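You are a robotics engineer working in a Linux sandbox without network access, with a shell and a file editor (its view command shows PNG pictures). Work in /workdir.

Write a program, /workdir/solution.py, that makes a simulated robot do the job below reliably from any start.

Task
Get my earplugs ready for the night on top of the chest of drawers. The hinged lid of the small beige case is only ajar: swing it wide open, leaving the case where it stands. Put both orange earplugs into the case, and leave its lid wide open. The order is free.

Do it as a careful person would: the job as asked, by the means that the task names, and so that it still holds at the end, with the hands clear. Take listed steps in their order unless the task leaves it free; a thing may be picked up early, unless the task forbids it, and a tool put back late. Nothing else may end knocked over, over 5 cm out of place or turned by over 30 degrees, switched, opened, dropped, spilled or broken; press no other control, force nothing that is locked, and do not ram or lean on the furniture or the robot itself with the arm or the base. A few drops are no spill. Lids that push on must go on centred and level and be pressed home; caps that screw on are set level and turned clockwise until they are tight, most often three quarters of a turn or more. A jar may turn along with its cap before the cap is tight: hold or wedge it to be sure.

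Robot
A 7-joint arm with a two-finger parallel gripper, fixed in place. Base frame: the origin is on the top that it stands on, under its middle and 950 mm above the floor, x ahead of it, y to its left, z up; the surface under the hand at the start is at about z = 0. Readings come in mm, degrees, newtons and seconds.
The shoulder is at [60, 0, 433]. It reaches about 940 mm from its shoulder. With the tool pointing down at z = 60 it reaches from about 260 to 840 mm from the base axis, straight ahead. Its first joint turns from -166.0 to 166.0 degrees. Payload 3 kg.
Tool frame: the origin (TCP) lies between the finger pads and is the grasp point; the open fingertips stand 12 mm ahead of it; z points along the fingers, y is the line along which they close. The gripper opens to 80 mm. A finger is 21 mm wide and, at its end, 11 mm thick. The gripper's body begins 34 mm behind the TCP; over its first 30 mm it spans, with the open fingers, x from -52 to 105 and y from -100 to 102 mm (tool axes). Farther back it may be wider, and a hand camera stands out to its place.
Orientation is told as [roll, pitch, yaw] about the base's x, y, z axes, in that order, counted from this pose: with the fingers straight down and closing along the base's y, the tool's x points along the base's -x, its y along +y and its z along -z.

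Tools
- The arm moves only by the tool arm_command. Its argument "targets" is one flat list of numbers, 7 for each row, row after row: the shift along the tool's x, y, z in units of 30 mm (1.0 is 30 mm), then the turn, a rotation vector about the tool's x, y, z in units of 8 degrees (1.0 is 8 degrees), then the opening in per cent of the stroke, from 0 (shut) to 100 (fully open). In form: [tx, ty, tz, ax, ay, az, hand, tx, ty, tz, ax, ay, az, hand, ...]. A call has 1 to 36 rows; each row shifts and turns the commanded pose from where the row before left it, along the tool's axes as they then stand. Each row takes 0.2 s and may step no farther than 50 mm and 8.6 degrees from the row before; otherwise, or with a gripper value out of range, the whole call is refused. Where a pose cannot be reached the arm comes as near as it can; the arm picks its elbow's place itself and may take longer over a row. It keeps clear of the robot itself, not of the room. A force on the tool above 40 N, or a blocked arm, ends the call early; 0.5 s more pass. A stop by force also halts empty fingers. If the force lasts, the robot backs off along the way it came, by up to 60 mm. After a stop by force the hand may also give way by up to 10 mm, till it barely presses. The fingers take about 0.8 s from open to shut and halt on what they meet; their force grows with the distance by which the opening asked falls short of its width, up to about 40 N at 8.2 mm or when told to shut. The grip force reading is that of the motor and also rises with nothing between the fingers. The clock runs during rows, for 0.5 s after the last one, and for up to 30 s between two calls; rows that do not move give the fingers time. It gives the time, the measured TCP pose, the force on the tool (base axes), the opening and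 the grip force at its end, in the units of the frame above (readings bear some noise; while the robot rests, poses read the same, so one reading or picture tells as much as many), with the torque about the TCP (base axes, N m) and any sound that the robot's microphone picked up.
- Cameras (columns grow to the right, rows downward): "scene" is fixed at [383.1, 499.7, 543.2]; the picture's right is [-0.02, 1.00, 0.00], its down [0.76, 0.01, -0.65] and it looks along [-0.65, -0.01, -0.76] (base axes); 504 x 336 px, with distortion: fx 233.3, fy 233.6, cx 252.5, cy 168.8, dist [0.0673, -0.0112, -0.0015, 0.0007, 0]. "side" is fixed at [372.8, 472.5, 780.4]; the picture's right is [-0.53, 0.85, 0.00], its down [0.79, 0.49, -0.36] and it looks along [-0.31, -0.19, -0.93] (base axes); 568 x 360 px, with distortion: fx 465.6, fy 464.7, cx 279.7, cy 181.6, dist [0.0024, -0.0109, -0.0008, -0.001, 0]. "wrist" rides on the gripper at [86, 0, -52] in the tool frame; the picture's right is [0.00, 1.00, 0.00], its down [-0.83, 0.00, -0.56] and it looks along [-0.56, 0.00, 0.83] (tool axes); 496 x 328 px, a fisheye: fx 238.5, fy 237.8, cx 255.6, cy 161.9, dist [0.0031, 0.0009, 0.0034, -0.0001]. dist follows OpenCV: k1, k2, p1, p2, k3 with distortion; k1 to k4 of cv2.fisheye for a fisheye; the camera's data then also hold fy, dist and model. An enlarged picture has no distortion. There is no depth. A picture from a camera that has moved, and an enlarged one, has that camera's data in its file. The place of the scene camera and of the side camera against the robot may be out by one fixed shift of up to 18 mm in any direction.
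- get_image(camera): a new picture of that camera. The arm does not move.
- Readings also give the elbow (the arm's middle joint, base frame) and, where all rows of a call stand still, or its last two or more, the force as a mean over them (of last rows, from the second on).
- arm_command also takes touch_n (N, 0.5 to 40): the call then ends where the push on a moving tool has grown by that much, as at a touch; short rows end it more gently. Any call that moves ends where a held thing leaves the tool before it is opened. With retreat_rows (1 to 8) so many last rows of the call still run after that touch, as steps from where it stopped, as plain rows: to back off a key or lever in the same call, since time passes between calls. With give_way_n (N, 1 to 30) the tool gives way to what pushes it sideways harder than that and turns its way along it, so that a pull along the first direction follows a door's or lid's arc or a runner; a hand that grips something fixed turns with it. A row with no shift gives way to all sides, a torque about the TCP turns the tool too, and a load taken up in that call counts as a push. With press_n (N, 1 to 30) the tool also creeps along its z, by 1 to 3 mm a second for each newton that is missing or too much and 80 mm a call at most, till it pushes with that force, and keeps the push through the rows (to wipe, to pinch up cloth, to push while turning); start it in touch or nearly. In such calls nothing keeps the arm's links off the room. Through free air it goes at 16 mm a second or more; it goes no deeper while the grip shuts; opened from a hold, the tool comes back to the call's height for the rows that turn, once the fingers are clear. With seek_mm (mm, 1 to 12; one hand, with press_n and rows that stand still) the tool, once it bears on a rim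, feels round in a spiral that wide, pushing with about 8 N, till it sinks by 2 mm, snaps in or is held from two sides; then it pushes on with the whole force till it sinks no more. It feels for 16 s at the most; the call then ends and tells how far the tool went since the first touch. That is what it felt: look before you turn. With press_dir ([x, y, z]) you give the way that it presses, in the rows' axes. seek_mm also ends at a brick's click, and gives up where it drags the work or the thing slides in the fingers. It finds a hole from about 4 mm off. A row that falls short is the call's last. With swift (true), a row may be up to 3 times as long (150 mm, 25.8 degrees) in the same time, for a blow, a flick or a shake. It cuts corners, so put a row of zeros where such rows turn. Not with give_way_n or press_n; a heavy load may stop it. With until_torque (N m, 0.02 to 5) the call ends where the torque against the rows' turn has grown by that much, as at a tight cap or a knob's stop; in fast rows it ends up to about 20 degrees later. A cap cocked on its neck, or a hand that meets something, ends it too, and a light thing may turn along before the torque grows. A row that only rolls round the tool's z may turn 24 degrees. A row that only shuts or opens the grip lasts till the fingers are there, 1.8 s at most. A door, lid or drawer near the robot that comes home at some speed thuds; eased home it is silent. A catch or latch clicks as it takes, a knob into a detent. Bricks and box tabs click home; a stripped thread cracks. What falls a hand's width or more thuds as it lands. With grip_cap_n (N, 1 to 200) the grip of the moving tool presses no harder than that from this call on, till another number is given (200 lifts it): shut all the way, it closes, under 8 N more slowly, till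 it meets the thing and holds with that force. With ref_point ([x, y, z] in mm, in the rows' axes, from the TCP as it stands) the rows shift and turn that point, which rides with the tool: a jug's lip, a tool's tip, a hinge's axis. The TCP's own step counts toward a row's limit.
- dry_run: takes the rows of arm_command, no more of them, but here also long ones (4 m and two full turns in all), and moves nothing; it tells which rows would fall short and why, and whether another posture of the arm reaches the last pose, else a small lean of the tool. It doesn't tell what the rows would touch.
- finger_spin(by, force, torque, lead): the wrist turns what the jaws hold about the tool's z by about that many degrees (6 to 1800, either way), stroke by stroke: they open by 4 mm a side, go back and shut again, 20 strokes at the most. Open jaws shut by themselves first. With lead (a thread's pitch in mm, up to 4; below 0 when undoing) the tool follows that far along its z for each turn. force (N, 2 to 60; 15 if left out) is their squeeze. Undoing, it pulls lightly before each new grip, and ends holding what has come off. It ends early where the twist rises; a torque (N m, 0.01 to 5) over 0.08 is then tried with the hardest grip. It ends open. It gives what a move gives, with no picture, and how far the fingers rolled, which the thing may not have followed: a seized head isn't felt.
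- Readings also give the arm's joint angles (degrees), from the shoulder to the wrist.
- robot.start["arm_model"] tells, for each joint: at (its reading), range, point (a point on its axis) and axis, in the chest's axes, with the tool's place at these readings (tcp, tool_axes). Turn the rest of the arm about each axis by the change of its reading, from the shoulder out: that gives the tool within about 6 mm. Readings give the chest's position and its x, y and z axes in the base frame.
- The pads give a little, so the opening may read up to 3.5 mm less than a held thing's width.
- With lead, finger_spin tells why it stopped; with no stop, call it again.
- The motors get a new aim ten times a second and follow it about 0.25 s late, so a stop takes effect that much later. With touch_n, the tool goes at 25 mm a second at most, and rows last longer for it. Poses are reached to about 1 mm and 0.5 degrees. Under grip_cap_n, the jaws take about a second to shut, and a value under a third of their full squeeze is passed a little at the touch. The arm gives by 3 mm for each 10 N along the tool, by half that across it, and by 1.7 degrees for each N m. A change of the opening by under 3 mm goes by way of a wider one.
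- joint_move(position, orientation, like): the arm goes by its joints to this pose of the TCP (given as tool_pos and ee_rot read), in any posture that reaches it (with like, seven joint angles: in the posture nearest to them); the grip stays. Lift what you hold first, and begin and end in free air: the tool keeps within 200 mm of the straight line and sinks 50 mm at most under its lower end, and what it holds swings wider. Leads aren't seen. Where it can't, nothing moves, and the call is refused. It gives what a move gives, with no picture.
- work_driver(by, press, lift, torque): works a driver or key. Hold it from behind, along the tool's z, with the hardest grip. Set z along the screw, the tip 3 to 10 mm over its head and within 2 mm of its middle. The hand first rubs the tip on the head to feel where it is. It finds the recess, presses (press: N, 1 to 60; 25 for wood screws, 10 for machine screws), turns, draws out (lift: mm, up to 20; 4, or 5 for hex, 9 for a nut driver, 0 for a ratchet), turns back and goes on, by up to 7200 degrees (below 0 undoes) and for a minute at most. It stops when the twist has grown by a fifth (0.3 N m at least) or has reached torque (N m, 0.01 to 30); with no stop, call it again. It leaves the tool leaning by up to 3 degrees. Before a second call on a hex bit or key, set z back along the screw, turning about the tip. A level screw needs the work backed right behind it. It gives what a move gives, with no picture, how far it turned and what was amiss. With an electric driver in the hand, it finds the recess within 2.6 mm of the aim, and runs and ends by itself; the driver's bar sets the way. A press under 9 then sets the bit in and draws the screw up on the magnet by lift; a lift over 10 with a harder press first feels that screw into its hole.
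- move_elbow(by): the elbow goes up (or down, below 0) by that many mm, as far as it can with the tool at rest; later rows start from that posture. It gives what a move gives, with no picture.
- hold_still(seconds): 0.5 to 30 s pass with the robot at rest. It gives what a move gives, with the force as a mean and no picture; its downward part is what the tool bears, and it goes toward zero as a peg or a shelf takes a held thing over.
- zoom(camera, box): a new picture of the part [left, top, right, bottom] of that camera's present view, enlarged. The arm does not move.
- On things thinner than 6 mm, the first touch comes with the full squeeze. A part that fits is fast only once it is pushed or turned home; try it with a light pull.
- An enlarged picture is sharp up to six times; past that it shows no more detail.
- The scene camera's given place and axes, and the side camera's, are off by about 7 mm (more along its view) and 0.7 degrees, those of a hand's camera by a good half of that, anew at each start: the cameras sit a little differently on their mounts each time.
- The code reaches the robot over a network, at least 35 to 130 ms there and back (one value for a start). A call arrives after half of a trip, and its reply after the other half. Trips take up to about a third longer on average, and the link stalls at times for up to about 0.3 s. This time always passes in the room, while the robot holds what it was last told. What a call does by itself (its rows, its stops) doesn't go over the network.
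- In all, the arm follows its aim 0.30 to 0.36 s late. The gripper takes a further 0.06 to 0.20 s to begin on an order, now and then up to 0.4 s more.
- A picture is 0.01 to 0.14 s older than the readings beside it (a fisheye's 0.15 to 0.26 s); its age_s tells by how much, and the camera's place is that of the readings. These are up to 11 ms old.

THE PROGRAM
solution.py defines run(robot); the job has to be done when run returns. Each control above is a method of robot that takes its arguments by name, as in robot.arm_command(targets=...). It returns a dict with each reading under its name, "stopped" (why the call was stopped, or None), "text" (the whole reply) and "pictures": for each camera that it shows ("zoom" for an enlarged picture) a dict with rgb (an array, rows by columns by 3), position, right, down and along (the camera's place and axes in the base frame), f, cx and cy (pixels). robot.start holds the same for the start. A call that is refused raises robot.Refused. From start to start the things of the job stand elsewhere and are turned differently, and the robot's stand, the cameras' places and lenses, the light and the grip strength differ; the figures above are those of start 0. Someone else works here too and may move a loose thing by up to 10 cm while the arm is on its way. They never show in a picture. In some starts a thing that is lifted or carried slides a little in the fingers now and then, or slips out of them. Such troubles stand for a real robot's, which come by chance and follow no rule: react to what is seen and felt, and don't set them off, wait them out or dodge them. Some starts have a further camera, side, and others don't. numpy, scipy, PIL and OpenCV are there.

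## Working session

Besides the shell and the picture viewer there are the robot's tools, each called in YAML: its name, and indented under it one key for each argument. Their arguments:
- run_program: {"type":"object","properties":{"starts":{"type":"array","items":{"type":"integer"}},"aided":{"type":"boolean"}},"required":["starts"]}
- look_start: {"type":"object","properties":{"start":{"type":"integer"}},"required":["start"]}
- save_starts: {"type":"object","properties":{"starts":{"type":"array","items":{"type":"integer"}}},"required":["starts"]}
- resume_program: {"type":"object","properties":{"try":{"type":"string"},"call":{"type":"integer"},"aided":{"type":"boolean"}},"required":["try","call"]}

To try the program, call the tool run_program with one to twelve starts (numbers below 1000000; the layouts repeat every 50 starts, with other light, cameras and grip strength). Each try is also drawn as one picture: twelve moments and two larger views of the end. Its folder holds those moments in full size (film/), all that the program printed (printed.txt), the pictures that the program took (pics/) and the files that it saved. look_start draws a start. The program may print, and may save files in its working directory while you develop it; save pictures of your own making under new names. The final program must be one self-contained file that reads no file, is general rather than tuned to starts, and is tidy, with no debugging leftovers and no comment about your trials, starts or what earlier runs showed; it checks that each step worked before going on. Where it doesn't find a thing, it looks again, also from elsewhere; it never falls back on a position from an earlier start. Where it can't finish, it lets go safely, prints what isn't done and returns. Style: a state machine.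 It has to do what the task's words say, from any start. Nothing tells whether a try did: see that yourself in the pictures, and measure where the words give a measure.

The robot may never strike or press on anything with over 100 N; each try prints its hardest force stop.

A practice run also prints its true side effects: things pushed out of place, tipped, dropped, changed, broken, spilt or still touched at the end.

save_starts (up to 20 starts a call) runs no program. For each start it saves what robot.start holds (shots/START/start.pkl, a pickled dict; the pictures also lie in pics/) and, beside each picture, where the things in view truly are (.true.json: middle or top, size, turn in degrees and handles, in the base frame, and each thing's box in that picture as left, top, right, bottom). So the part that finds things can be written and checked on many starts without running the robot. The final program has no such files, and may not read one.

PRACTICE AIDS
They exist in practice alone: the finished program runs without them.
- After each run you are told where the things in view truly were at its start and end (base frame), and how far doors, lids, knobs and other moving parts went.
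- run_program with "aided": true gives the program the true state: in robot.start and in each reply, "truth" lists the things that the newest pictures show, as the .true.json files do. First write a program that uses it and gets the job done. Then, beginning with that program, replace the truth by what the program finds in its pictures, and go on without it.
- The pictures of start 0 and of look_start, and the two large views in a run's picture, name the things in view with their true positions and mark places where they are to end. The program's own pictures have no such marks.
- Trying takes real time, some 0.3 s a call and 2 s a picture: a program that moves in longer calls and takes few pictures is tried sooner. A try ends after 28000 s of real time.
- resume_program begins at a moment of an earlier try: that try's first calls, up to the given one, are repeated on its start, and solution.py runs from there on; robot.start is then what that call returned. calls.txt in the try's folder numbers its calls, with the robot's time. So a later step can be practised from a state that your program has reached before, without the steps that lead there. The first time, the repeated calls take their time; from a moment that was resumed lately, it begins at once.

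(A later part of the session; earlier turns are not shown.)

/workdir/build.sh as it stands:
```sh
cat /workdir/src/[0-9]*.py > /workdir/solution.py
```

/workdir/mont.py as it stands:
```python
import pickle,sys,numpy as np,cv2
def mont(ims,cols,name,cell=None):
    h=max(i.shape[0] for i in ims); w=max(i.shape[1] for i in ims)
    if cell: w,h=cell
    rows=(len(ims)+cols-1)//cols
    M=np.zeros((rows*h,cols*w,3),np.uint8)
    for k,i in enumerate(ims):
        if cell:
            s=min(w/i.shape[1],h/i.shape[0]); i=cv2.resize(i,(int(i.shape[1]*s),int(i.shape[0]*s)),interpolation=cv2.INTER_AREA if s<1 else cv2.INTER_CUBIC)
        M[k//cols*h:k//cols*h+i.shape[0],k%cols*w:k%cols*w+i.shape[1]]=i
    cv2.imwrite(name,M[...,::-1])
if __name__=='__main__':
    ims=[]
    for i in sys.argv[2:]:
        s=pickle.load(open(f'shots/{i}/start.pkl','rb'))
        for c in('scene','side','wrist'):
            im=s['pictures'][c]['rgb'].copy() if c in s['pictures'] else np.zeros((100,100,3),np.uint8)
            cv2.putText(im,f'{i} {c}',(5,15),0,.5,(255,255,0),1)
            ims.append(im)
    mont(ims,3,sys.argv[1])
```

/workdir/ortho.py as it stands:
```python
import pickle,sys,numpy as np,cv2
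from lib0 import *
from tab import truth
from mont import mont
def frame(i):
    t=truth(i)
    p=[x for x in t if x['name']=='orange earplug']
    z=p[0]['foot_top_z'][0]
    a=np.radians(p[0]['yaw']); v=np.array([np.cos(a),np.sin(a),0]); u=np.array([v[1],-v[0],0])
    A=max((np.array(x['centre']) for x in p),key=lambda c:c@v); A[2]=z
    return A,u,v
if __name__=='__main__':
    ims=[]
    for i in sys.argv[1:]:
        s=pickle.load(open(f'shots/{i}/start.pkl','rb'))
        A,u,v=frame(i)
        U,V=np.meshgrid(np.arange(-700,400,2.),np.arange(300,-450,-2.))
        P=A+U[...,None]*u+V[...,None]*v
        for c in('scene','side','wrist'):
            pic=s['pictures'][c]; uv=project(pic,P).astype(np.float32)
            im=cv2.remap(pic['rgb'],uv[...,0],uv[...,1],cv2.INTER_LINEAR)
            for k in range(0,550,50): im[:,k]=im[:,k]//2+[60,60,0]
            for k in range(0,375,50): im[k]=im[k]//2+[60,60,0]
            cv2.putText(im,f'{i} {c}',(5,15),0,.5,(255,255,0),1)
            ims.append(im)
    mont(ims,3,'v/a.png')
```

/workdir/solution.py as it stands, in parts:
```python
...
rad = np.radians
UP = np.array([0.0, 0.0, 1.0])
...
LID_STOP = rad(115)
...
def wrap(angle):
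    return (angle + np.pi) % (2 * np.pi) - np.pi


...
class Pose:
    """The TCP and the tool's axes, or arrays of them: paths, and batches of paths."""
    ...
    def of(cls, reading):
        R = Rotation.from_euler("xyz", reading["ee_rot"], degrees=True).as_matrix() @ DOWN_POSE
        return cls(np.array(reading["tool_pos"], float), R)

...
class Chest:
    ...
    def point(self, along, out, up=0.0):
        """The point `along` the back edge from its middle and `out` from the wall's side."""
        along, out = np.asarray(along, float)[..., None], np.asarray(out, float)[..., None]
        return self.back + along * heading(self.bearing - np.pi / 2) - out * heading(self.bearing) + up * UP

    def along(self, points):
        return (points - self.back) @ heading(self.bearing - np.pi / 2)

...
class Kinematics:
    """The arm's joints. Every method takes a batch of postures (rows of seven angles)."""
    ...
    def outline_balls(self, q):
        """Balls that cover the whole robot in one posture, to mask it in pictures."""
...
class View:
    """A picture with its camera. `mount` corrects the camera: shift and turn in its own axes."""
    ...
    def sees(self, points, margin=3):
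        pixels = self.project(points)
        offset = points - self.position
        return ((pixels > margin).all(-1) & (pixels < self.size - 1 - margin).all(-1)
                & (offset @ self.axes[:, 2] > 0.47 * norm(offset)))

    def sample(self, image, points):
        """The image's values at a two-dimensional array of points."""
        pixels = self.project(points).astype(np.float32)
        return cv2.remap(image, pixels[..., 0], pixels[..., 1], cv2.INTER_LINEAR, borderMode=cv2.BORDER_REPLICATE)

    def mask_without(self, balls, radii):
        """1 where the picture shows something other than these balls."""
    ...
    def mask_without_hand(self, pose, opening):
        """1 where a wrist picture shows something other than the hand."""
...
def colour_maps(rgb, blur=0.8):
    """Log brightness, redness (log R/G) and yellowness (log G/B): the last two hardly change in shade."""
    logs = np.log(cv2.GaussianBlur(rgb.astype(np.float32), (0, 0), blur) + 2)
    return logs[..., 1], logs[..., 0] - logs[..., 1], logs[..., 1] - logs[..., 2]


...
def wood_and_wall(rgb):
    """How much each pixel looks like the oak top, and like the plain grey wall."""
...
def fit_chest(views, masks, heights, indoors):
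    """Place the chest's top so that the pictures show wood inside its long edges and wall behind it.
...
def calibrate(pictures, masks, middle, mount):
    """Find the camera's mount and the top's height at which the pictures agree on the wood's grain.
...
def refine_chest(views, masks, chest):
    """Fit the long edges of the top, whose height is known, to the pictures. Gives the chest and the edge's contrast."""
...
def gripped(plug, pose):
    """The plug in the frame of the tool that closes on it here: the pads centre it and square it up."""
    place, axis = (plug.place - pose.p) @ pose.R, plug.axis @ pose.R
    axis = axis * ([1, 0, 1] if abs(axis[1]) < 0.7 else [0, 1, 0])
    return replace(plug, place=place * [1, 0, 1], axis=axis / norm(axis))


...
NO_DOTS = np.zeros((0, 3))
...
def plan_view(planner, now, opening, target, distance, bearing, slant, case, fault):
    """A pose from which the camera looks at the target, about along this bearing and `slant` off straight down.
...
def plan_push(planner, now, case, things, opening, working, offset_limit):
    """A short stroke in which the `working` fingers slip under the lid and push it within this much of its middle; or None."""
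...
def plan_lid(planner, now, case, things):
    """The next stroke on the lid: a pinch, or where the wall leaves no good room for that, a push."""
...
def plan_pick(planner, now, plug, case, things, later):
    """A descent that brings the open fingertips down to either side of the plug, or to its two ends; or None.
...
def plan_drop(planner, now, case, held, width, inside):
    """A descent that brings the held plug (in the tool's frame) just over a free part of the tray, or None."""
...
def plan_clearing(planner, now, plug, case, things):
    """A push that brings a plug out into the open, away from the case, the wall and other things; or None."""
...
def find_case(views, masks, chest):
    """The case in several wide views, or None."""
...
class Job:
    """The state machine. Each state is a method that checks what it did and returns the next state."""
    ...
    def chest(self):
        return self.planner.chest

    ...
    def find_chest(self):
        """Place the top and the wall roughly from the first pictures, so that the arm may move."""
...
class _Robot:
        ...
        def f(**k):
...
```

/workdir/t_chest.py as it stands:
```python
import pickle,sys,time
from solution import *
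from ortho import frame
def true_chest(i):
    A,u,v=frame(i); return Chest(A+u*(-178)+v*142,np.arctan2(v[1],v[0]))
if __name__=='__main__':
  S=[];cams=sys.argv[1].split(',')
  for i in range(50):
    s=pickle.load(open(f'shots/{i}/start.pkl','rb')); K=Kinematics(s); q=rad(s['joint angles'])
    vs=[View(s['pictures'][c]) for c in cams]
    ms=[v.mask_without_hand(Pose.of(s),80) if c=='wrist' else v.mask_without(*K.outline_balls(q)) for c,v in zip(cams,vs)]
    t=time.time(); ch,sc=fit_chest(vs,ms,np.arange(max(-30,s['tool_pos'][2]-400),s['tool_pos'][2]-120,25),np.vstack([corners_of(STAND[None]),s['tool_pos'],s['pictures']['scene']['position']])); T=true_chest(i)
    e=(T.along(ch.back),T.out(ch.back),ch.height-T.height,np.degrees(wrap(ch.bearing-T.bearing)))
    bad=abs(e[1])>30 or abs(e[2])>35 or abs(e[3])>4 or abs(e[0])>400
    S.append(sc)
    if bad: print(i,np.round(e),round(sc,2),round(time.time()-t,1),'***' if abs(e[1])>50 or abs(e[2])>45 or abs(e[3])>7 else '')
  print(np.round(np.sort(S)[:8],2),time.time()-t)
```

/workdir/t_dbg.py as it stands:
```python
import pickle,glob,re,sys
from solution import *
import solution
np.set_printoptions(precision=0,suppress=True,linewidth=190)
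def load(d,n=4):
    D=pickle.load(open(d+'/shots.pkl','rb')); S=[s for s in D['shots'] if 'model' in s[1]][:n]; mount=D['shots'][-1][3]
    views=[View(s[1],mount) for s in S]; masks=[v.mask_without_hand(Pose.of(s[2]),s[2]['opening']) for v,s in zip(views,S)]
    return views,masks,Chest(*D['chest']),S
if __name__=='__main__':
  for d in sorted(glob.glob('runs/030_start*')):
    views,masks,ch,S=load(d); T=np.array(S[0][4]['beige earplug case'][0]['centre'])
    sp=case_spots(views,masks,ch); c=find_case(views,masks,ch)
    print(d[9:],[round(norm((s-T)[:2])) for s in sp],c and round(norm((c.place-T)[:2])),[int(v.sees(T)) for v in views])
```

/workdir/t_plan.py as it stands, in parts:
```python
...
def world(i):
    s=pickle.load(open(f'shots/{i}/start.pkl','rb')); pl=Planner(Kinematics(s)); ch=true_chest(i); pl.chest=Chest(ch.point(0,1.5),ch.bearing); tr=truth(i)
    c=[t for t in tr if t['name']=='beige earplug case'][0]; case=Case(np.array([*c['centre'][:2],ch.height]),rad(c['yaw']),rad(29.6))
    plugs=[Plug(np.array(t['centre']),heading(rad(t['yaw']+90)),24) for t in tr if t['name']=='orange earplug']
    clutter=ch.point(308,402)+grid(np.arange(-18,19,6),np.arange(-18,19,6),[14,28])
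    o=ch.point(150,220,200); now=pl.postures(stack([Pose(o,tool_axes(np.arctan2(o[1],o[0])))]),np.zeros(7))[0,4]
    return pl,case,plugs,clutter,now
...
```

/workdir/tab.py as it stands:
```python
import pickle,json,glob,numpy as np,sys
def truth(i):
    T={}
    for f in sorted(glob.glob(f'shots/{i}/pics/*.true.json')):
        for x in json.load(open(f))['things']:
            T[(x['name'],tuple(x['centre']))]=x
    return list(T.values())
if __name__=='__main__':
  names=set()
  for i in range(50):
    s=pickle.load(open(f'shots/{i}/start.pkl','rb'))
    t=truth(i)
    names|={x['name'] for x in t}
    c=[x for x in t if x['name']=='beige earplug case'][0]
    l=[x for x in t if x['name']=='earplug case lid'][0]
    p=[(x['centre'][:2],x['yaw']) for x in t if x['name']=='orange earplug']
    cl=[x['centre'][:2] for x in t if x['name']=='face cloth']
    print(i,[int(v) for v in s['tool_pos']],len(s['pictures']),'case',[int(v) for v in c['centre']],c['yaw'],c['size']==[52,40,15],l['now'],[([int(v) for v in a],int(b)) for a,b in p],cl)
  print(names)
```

```bash
cd /workdir; cat > t_x.py <<'E'
import pickle
from solution import *
D=pickle.load(open('runs/031_start1017/shots.pkl','rb')); S=[s for s in D['shots'] if 'model' in s[1]][:12]
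rows=[]
for k in (0,4,8):
    rows.append(np.hstack([cv2.resize(s[1]['rgb'],None,fx=.7,fy=.7) for s in S[k:k+4]]))
    rows.append(np.hstack([cv2.resize(np.dstack([wood_and_wall(s[1]['rgb'])[0]*255]*3).astype(np.uint8),None,fx=.7,fy=.7) for s in S[k:k+4]]))
cv2.imwrite('v/a.png',np.vstack(rows)[...,::-1])
E
python t_x.py
cat > t_mem.py <<'E'
from t_plan import *
import tracemalloc
pl,case,plugs,clutter,now=world(22); p=plugs[0]; p.place[2]=pl.chest.height+4
def m(name,f):
    tracemalloc.start(); t=time.time(); r=f(); print(name, tracemalloc.get_traced_memory()[1]>>20,'MB',round(time.time()-t,1)); tracemalloc.stop(); return r
m('lid',lambda: plan_lid(pl,now,case,clutter))
m('push',lambda: plan_push(pl,now,case,clutter,20,[0,1],30))
case.lid=LID_STOP
plan=m('pick',lambda: plan_pick(pl,now,p,case,clutter,np.zeros(4)))
m('drop',lambda: plan_drop(pl,now,case,gripped(p,plan.path[-1]),7,NO_DOTS))
m('clear',lambda: plan_clearing(pl,now,p,case,clutter))
m('view',lambda: plan_view(pl,now,26,case.place,190,0,.2,case,case_unclear))
from t_dbg import load
views,masks,ch,S=load('runs/031_start9028')
m('calib',lambda: calibrate([v.picture for v in views],masks,ch.point(0,235),np.zeros(6)))
m('refine',lambda: refine_chest(views,masks,ch))
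m('find',lambda: find_case(views,masks,ch))
m('fitchest',lambda: fit_chest(views,masks,np.arange(0,200,25),np.zeros((1,3))))
E
python t_mem.py
```

```text
lid 58 MB 2.2
push 255 MB 11.7
pick 15 MB 0.4
drop 680 MB 2.7
clear 296 MB 1.2
view 8 MB 0.2
calib 67 MB 6.7
refine 12 MB 3.1
find 36 MB 2.0
fitchest 20 MB 10.5
```

View /workdir/v/a.png

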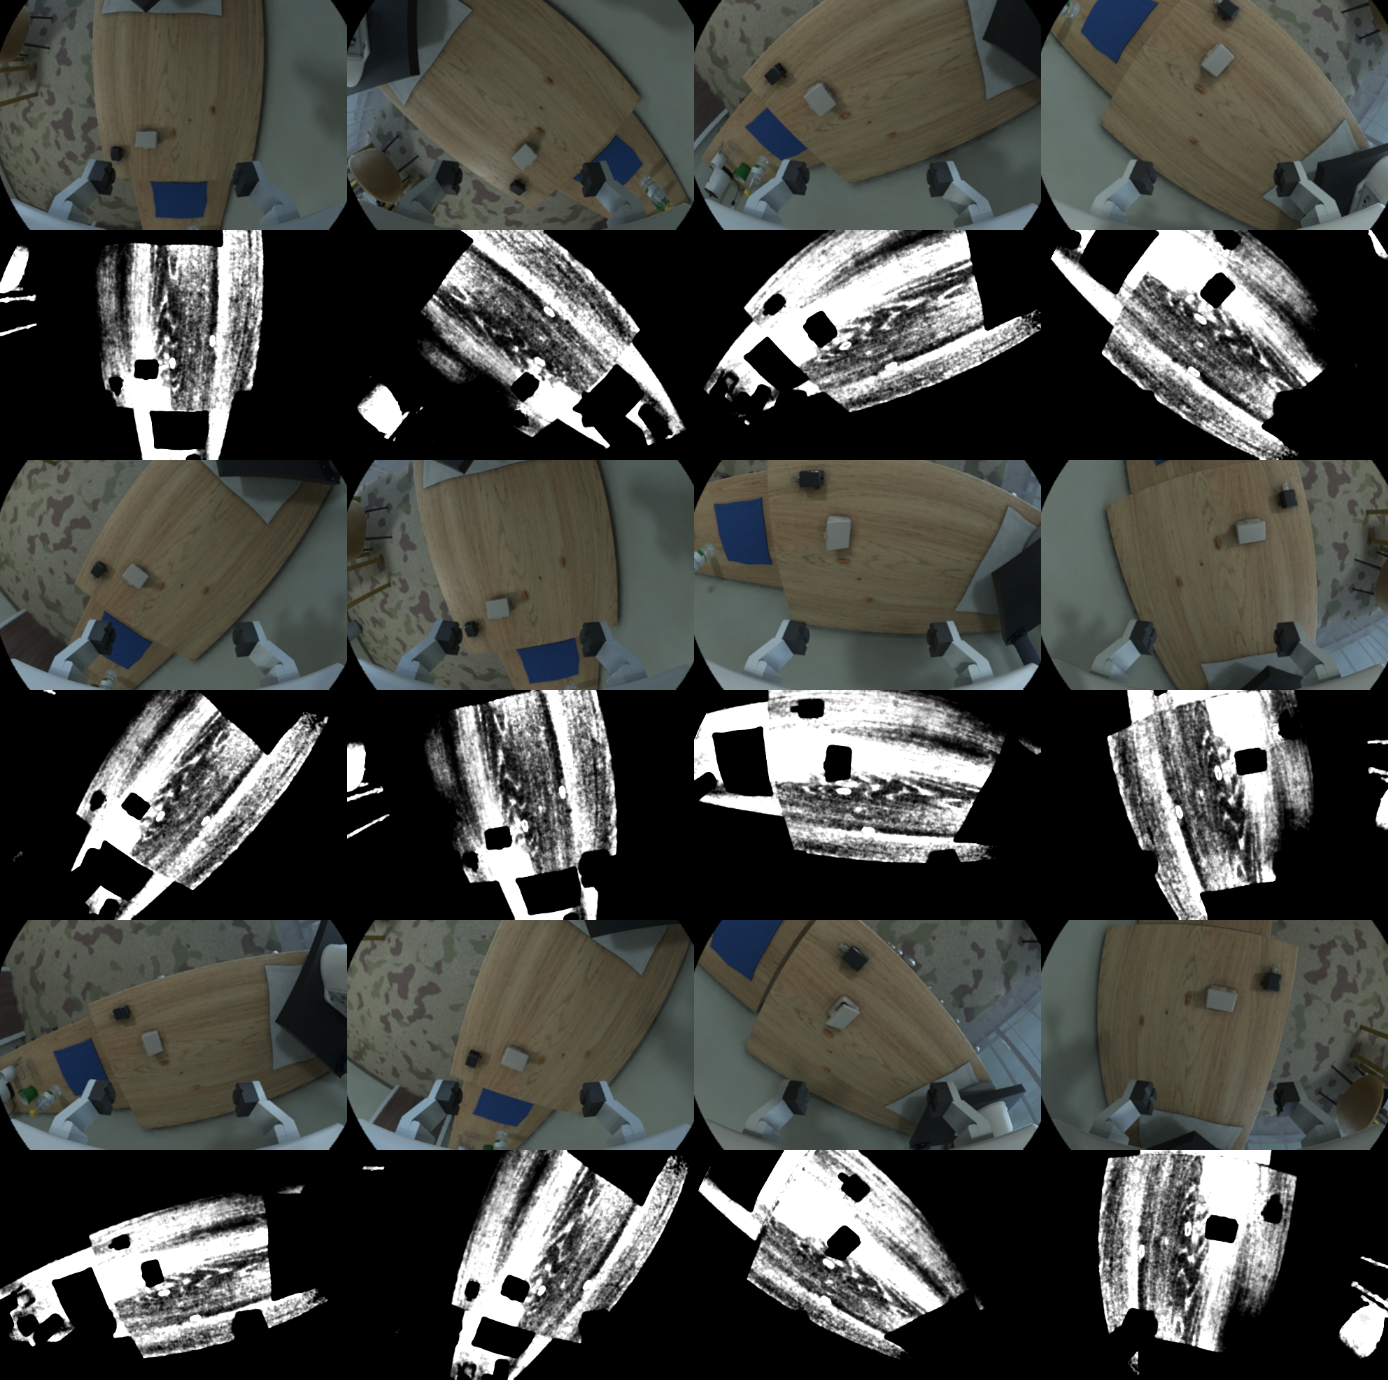

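save_starts:
  starts: [200,201,202,203,204,205,206,207,208,209,210,211,212,213,214,215,216,217,218,219]

```text
shots/200: start.pkl, pics/000_scene.true.json, pics/000_wrist.true.json, pics/000_side.true.json
shots/201: start.pkl, pics/000_scene.true.json, pics/000_wrist.true.json, pics/000_side.true.json
shots/202: start.pkl, pics/000_scene.true.json, pics/000_wrist.true.json, pics/000_side.true.json
shots/203: start.pkl, pics/000_scene.true.json, pics/000_wrist.true.json, pics/000_side.true.json
shots/204: start.pkl, pics/000_scene.true.json, pics/000_wrist.true.json, pics/000_side.true.json
shots/205: start.pkl, pics/000_scene.true.json, pics/000_wrist.true.json, pics/000_side.true.json
shots/206: start.pkl, pics/000_scene.true.json, pics/000_wrist.true.json, pics/000_side.true.json
shots/207: start.pkl, pics/000_scene.true.json, pics/000_wrist.true.json, pics/000_side.true.json
shots/208: start.pkl, pics/000_scene.true.json, pics/000_wrist.true.json, pics/000_side.true.json
shots/209: start.pkl, pics/000_scene.true.json, pics/000_wrist.true.json, pics/000_side.true.json
shots/210: start.pkl, pics/000_scene.true.json, pics/000_wrist.true.json, pics/000_side.true.json
shots/211: start.pkl, pics/000_scene.true.json, pics/000_wrist.true.json, pics/000_side.true.json
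shots/212: start.pkl, pics/000_scene.true.json, pics/000_wrist.true.json, pics/000_side.true.json
shots/213: start.pkl, pics/000_scene.true.json, pics/000_wrist.true.json, pics/000_side.true.json
shots/214: start.pkl, pics/000_scene.true.json, pics/000_wrist.true.json, pics/000_side.true.json
shots/215: start.pkl, pics/000_scene.true.json, pics/000_wrist.true.json, pics/000_side.true.json
shots/216: start.pkl, pics/000_scene.true.json, pics/000_wrist.true.json, pics/000_side.true.json
shots/217: start.pkl, pics/000_scene.true.json, pics/000_wrist.true.json, pics/000_side.true.json
shots/218: start.pkl, pics/000_scene.true.json, pics/000_wrist.true.json, pics/000_side.true.json
shots/219: start.pkl, pics/000_scene.true.json, pics/000_wrist.true.json, pics/000_side.true.json
```

```bash
cd /workdir; cat colstat.py; cat t_chest.py; cat tab.py; ls shots | wc -l; ls shots/200 shots/200/pics
```

```text
import pickle,numpy as np,cv2
from lib0 import *
from ortho import frame
np.set_printoptions(suppress=True,precision=2,linewidth=200)
reg={'wood':(-200,200,-290,120),'wall':(-400,200,190,300),'carpet':(-400,200,-480,-380),'cloth':(-520,-280,-250,0)}
out={}
for i in range(50):
    s=pickle.load(open(f'shots/{i}/start.pkl','rb')); A,u,v=frame(i)
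    for c,pic in s['pictures'].items():
        row={}
        for n,(a,b,d,e) in reg.items():
            U,V=np.meshgrid(np.arange(a,b,10.),np.arange(d,e,10.)); P=(A+U[...,None]*u+V[...,None]*v).reshape(-1,3)
            uv=project(pic,P); h,w=pic['rgb'].shape[:2]
            ok=(uv[:,0]>5)&(uv[:,0]<w-5)&(uv[:,1]>5)&(uv[:,1]<h-5)&((P-pic['position'])@pic['along']>0.45*np.linalg.norm(P-pic['position'],axis=1))
            if ok.mean()<.5: continue
            px=pic['rgb'][uv[ok,1].astype(int),uv[ok,0].astype(int)].astype(float)+2
            L=np.log(px); row[n]=np.median(np.c_[L[:,0]-L[:,1],L[:,1]-L[:,2],L[:,1]],0)
            out.setdefault((c,n),[]).append(row[n])
for k,v in sorted(out.items()):
    v=np.array(v); print(k,len(v),'rg',np.percentile(v[:,0],[0,10,50,90,100]),'gb',np.percentile(v[:,1],[0,10,50,90,100]),'G',np.exp(np.percentile(v[:,2],[0,50,100])).round())
import pickle,sys,time
from solution import *
from ortho import frame
def true_chest(i):
    A,u,v=frame(i); return Chest(A+u*(-178)+v*142,np.arctan2(v[1],v[0]))
if __name__=='__main__':
  S=[];cams=sys.argv[1].split(',')
  for i in range(50):
    s=pickle.load(open(f'shots/{i}/start.pkl','rb')); K=Kinematics(s); q=rad(s['joint angles'])
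    vs=[View(s['pictures'][c]) for c in cams]
    ms=[v.mask_without_hand(Pose.of(s),80) if c=='wrist' else v.mask_without(*K.outline_balls(q)) for c,v in zip(cams,vs)]
    t=time.time(); ch,sc=fit_chest(vs,ms,np.arange(max(-30,s['tool_pos'][2]-400),s['tool_pos'][2]-120,25),np.vstack([corners_of(STAND[None]),s['tool_pos'],s['pictures']['scene']['position']])); T=true_chest(i)
    e=(T.along(ch.back),T.out(ch.back),ch.height-T.height,np.degrees(wrap(ch.bearing-T.bearing)))
    bad=abs(e[1])>30 or abs(e[2])>35 or abs(e[3])>4 or abs(e[0])>400
    S.append(sc)
    if bad: print(i,np.round(e),round(sc,2),round(time.time()-t,1),'***' if abs(e[1])>50 or abs(e[2])>45 or abs(e[3])>7 else '')
  print(np.round(np.sort(S)[:8],2),time.time()-t)
import pickle,json,glob,numpy as np,sys
def truth(i):
    T={}
    for f in sorted(glob.glob(f'shots/{i}/pics/*.true.json')):
        for x in json.load(open(f))['things']:
            T[(x['name'],tuple(x['centre']))]=x
    return list(T.values())
if __name__=='__main__':
  names=set()
  for i in range(50):
    s=pickle.load(open(f'shots/{i}/start.pkl','rb'))
    t=truth(i)
    names|={x['name'] for x in t}
    c=[x for x in t if x['name']=='beige earplug case'][0]
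    l=[x for x in t if x['name']=='earplug case lid'][0]
    p=[(x['centre'][:2],x['yaw']) for x in t if x['name']=='orange earplug']
    cl=[x['centre'][:2] for x in t if x['name']=='face cloth']
    print(i,[int(v) for v in s['tool_pos']],len(s['pictures']),'case',[int(v) for v in c['centre']],c['yaw'],c['size']==[52,40,15],l['now'],[([int(v) for v in a],int(b)) for a,b in p],cl)
  print(names)
70
shots/200:
pics
start.pkl

shots/200/pics:
000_scene.json
000_scene.png
000_scene.true.json
000_side.json
000_side.png
000_side.true.json
000_wrist.json
000_wrist.png
000_wrist.true.json
```

save_starts:
  starts: [220,221,222,223,224,225,226,227,228,229,230,231,232,233,234,235,236,237,238,239]

```text
shots/220: start.pkl, pics/000_scene.true.json, pics/000_wrist.true.json, pics/000_side.true.json
shots/221: start.pkl, pics/000_scene.true.json, pics/000_wrist.true.json, pics/000_side.true.json
shots/222: start.pkl, pics/000_scene.true.json, pics/000_wrist.true.json, pics/000_side.true.json
shots/223: start.pkl, pics/000_scene.true.json, pics/000_wrist.true.json, pics/000_side.true.json
shots/224: start.pkl, pics/000_scene.true.json, pics/000_wrist.true.json, pics/000_side.true.json
shots/225: start.pkl, pics/000_scene.true.json, pics/000_wrist.true.json, pics/000_side.true.json
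shots/226: start.pkl, pics/000_scene.true.json, pics/000_wrist.true.json, pics/000_side.true.json
shots/227: start.pkl, pics/000_scene.true.json, pics/000_wrist.true.json, pics/000_side.true.json
shots/228: start.pkl, pics/000_scene.true.json, pics/000_wrist.true.json, pics/000_side.true.json
shots/229: start.pkl, pics/000_scene.true.json, pics/000_wrist.true.json, pics/000_side.true.json
shots/230: start.pkl, pics/000_scene.true.json, pics/000_wrist.true.json, pics/000_side.true.json
shots/231: start.pkl, pics/000_scene.true.json, pics/000_wrist.true.json, pics/000_side.true.json
shots/232: start.pkl, pics/000_scene.true.json, pics/000_wrist.true.json, pics/000_side.true.json
shots/233: start.pkl, pics/000_scene.true.json, pics/000_wrist.true.json, pics/000_side.true.json
shots/234: start.pkl, pics/000_scene.true.json, pics/000_wrist.true.json, pics/000_side.true.json
shots/235: start.pkl, pics/000_scene.true.json, pics/000_wrist.true.json, pics/000_side.true.json
shots/236: start.pkl, pics/000_scene.true.json, pics/000_wrist.true.json, pics/000_side.true.json
shots/237: start.pkl, pics/000_scene.true.json, pics/000_wrist.true.json, pics/000_side.true.json
shots/238: start.pkl, pics/000_scene.true.json, pics/000_wrist.true.json, pics/000_side.true.json
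shots/239: start.pkl, pics/000_scene.true.json, pics/000_wrist.true.json, pics/000_side.true.json
```

save_starts:
  starts: [240,241,242,243,244,245,246,247,248,249,1017,300,301,302,303,304,305,306,307,308]

```text
shots/240: start.pkl, pics/000_scene.true.json, pics/000_wrist.true.json, pics/000_side.true.json
shots/241: start.pkl, pics/000_scene.true.json, pics/000_wrist.true.json, pics/000_side.true.json
shots/242: start.pkl, pics/000_scene.true.json, pics/000_wrist.true.json, pics/000_side.true.json
shots/243: start.pkl, pics/000_scene.true.json, pics/000_wrist.true.json, pics/000_side.true.json
shots/244: start.pkl, pics/000_scene.true.json, pics/000_wrist.true.json, pics/000_side.true.json
shots/245: start.pkl, pics/000_scene.true.json, pics/000_wrist.true.json, pics/000_side.true.json
shots/246: start.pkl, pics/000_scene.true.json, pics/000_wrist.true.json, pics/000_side.true.json
shots/247: start.pkl, pics/000_scene.true.json, pics/000_wrist.true.json, pics/000_side.true.json
shots/248: start.pkl, pics/000_scene.true.json, pics/000_wrist.true.json, pics/000_side.true.json
shots/249: start.pkl, pics/000_scene.true.json, pics/000_wrist.true.json, pics/000_side.true.json
shots/1017: start.pkl, pics/000_scene.true.json, pics/000_wrist.true.json, pics/000_side.true.json
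shots/300: start.pkl, pics/000_scene.true.json, pics/000_wrist.true.json, pics/000_side.true.json
shots/301: start.pkl, pics/000_scene.true.json, pics/000_wrist.true.json, pics/000_side.true.json
shots/302: start.pkl, pics/000_scene.true.json, pics/000_wrist.true.json, pics/000_side.true.json
shots/303: start.pkl, pics/000_scene.true.json, pics/000_wrist.true.json, pics/000_side.true.json
shots/304: start.pkl, pics/000_scene.true.json, pics/000_wrist.true.json, pics/000_side.true.json
shots/305: start.pkl, pics/000_scene.true.json, pics/000_wrist.true.json, pics/000_side.true.json
shots/306: start.pkl, pics/000_scene.true.json, pics/000_wrist.true.json, pics/000_side.true.json
shots/307: start.pkl, pics/000_scene.true.json, pics/000_wrist.true.json, pics/000_side.true.json
shots/308: start.pkl, pics/000_scene.true.json, pics/000_wrist.true.json, pics/000_side.true.json
```

```bash
cd /workdir; cat ortho.py | head -20
```

```text
import pickle,sys,numpy as np,cv2
from lib0 import *
from tab import truth
from mont import mont
def frame(i):
    t=truth(i)
    p=[x for x in t if x['name']=='orange earplug']
    z=p[0]['foot_top_z'][0]
    a=np.radians(p[0]['yaw']); v=np.array([np.cos(a),np.sin(a),0]); u=np.array([v[1],-v[0],0])
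    A=max((np.array(x['centre']) for x in p),key=lambda c:c@v); A[2]=z
    return A,u,v
if __name__=='__main__':
    ims=[]
    for i in sys.argv[1:]:
        s=pickle.load(open(f'shots/{i}/start.pkl','rb'))
        A,u,v=frame(i)
        U,V=np.meshgrid(np.arange(-700,400,2.),np.arange(300,-450,-2.))
        P=A+U[...,None]*u+V[...,None]*v
        for c in('scene','side','wrist'):
            pic=s['pictures'][c]; uv=project(pic,P).astype(np.float32)
```

```bash
cd /workdir; cat > t_x.py <<'E'
import pickle,os
from solution import *
from t_chest import true_chest
np.set_printoptions(precision=3,suppress=True,linewidth=190)
out={}
ids=sorted(int(d) for d in os.listdir('shots'))
for i in ids:
    s=pickle.load(open(f'shots/{i}/start.pkl','rb')); T=true_chest(i); K=Kinematics(s)
    for c,p in s['pictures'].items():
        v=View(p); m=v.mask_without_hand(Pose.of(s),80) if c=='wrist' else v.mask_without(*K.outline_balls(rad(s['joint angles'])))
        L=np.dstack(colour_maps(v.rgb))
        def stat(P):
            ok=v.sees(P)&(v.sample(m,P)>.9)
            return np.median(v.sample(L,P)[ok],0) if ok.mean()>.2 else np.full(3,np.nan)
        wood=stat(T.point(np.arange(-20,330,8.)[None],np.arange(30,420,8.)[:,None]))
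        wall=stat(T.point(np.arange(-300,330,8.)[None],np.full(20,-10.)[:,None])+np.linspace(30,200,20)[:,None,None]*UP)
        h,w=m.shape; cen=np.median(L[h//4:h*3//4,w//3:w*2//3][m[h//4:h*3//4,w//3:w*2//3]>0],0)
        hand=np.median(L[-14:-2,w//2-60:w//2+60].reshape(-1,3),0)
        out.setdefault(c,[]).append([i,*wood,*wall,*cen,*hand])
for c,a in out.items():
    a=np.array(a); print(c)
    q=lambda x: np.nanpercentile(x,[0,3,50,97,100])
    print(' wood light',np.exp(q(a[:,1])).round(),'red',q(a[:,2]),'yel',q(a[:,3]),'sum',q(a[:,2]+a[:,3]))
    print(' wall red',q(a[:,5]),'yel',q(a[:,6]))
    print(' wood-wall red',q(a[:,2]-a[:,5]),'yel',q(a[:,3]-a[:,6]))
    print(' centre-wood red',q(a[:,8]-a[:,2]),'yel',q(a[:,9]-a[:,3]))
    if c=='wrist': print(' wood-hand red',q(a[:,2]-a[:,11]),'yel',q(a[:,3]-a[:,12]))
    print(' 1017',a[-1])
pickle.dump(out,open('v/col.pkl','wb'))
E
python t_x.py
```

```text
scene
 wood light [ 66.  70.  85.  97. 107.] red [0.09  0.106 0.148 0.2   0.213] yel [0.171 0.233 0.269 0.313 0.383] sum [0.284 0.337 0.417 0.504 0.539]
 wall red [-0.094 -0.083 -0.04   0.011  0.019] yel [-0.013  0.042  0.082  0.134  0.195]
 wood-wall red [0.172 0.178 0.191 0.202 0.206] yel [0.157 0.167 0.194 0.206 0.208]
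 centre-wood red [-0.262 -0.201 -0.104  0.     0.002] yel [-0.348 -0.213 -0.14  -0.004  0.005]
 1017 [1017.       4.447    0.181    0.247    4.49    -0.003    0.07     4.42     0.176    0.229    4.441    0.186    0.262]
wrist
 wood light [ 48.  72.  89. 107. 108.] red [0.066 0.096 0.149 0.212 0.232] yel [0.182 0.219 0.265 0.31  0.349] sum [0.3   0.309 0.414 0.522 0.561]
 wall red [-0.096 -0.084 -0.041  0.022  0.092] yel [0.018 0.038 0.081 0.123 0.255]
 wood-wall red [0.002 0.169 0.186 0.201 0.217] yel [-0.029  0.15   0.178  0.21   0.237]
 centre-wood red [-0.141 -0.139 -0.012  0.001  0.003] yel [-0.2   -0.185 -0.032  0.013  0.015]
 wood-hand red [0.089 0.097 0.189 0.26  0.298] yel [0.134 0.146 0.18  0.338 0.381]
 1017 [1017.       4.497    0.066    0.235      nan      nan      nan    4.594    0.042    0.149    4.656   -0.131    0.054]
side
 wood light [ 66.  74.  87. 101. 106.] red [0.092 0.109 0.151 0.199 0.353] yel [0.215 0.234 0.275 0.319 0.413] sum [0.334 0.341 0.425 0.525 0.766]
 wall red [-0.109 -0.084 -0.036  0.032  0.164] yel [0.028 0.035 0.088 0.142 0.284]
 wood-wall red [-0.012  0.176  0.19   0.204  0.21 ] yel [-0.026  0.168  0.189  0.204  0.21 ]
 centre-wood red [-0.15  -0.017 -0.003  0.004  0.007] yel [-0.158 -0.023 -0.001  0.007  0.009]
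 1017 [1017.       4.562    0.11     0.246    4.518   -0.072    0.07     4.56     0.108    0.236    4.595    0.107    0.262]
```

```bash
cd /workdir; cat > t_chest2.py <<'E'
import pickle,sys,time,os
from solution import *
from t_chest import true_chest
cams=sys.argv[1].split(','); part=int(sys.argv[2]); S=[]
ids=sorted(int(d) for d in os.listdir('shots') if int(d)>=int(sys.argv[3]))[part::2]
for i in ids:
    s=pickle.load(open(f'shots/{i}/start.pkl','rb')); s['pictures']={c:s['pictures'][c] for c in cams}
    class R: start=s
    job=Job(R); job.find_chest(); ch=job.chest; T=true_chest(i)
    e=(T.along(ch.back),T.out(ch.back),ch.height-T.height,np.degrees(wrap(ch.bearing-T.bearing))); S.append(e)
    bad=abs(e[1])>30 or abs(e[2])>35 or abs(e[3])>4 or abs(e[0])>400
    if bad: print(i,np.round(e),'***' if abs(e[1])>50 or abs(e[2])>45 or abs(e[3])>7 else '',flush=True)
print(len(ids),np.abs(S).max(0).round())
E
sh build.sh; export OMP_NUM_THREADS=1 OPENBLAS_NUM_THREADS=1; (python t_chest2.py scene,wrist 0 200 > a.txt &  python t_chest2.py scene,wrist 1 200 > b.txt; wait); cat a.txt b.txt
```

```text
204 [396. 220.  70. -24.] ***
206 [466.   6. -30.   0.] 
212 [ -50. -166.  -99.    0.] ***
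216 [397.   5.  20.  -6.] 
218 [489.  51. -30.  -6.] ***
306 [-10.  45.  45.  -3.] 
30 [489. 220.  99.  24.]
209 [372.  33.  -5.  -6.] 
233 [ -50. -130.  -88.    0.] ***
235 [324.  28. -30.  -6.] 
237 [472.  10.  -5.  -3.] 
241 [390. 132.  70.  -9.] ***
243 [-38. -74.  35.   0.] ***
245 [457.  30. -30.  -6.] 
303 [463.  29.  -5.  -6.] 
30 [472. 132.  88.   9.]
```

```bash
cd /workdir; export OMP_NUM_THREADS=1 OPENBLAS_NUM_THREADS=1; (python t_chest2.py scene,wrist,side 0 200 > a.txt &  python t_chest2.py scene,wrist,side 1 200 > b.txt; wait); cat a.txt b.txt
cat > t_x.py <<'E'
import pickle,sys
from solution import *
from t_chest import true_chest
rows=[]
for i in map(int,sys.argv[1:]):
    s=pickle.load(open(f'shots/{i}/start.pkl','rb')); r=[]
    for c in ('scene','wrist'):
        rgb=s['pictures'][c]['rgb']; w,g,p=wood_and_wall(rgb)
        r+= [cv2.resize(rgb,(345,230)), cv2.resize((np.dstack([w,g,p])*255).astype(np.uint8),(345,230))]
    rows.append(np.hstack(r))
cv2.imwrite('v/a.png',np.vstack(rows)[...,::-1])
E
python t_x.py 204 212 218 233 241 243; python - <<'E'
import pickle,os
print([d for d in os.listdir('/workdir/shots') if len(pickle.load(open(f'/workdir/shots/{d}/start.pkl','rb'))['pictures'])<3])
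E
```

```text
216 [142.  30.  45.   0.] 
218 [347.  24. -30.  -6.] 
306 [ 22. -42. -30.   0.] 
30 [347.  42.  45.   6.]
209 [372.  33.  -5.  -6.] 
237 [460.  10.  -5.  -3.] 
243 [ -50. -110.   10.    0.] ***
305 [46. 14. 45.  0.] 
30 [460. 110.  45.   6.]
[]
```

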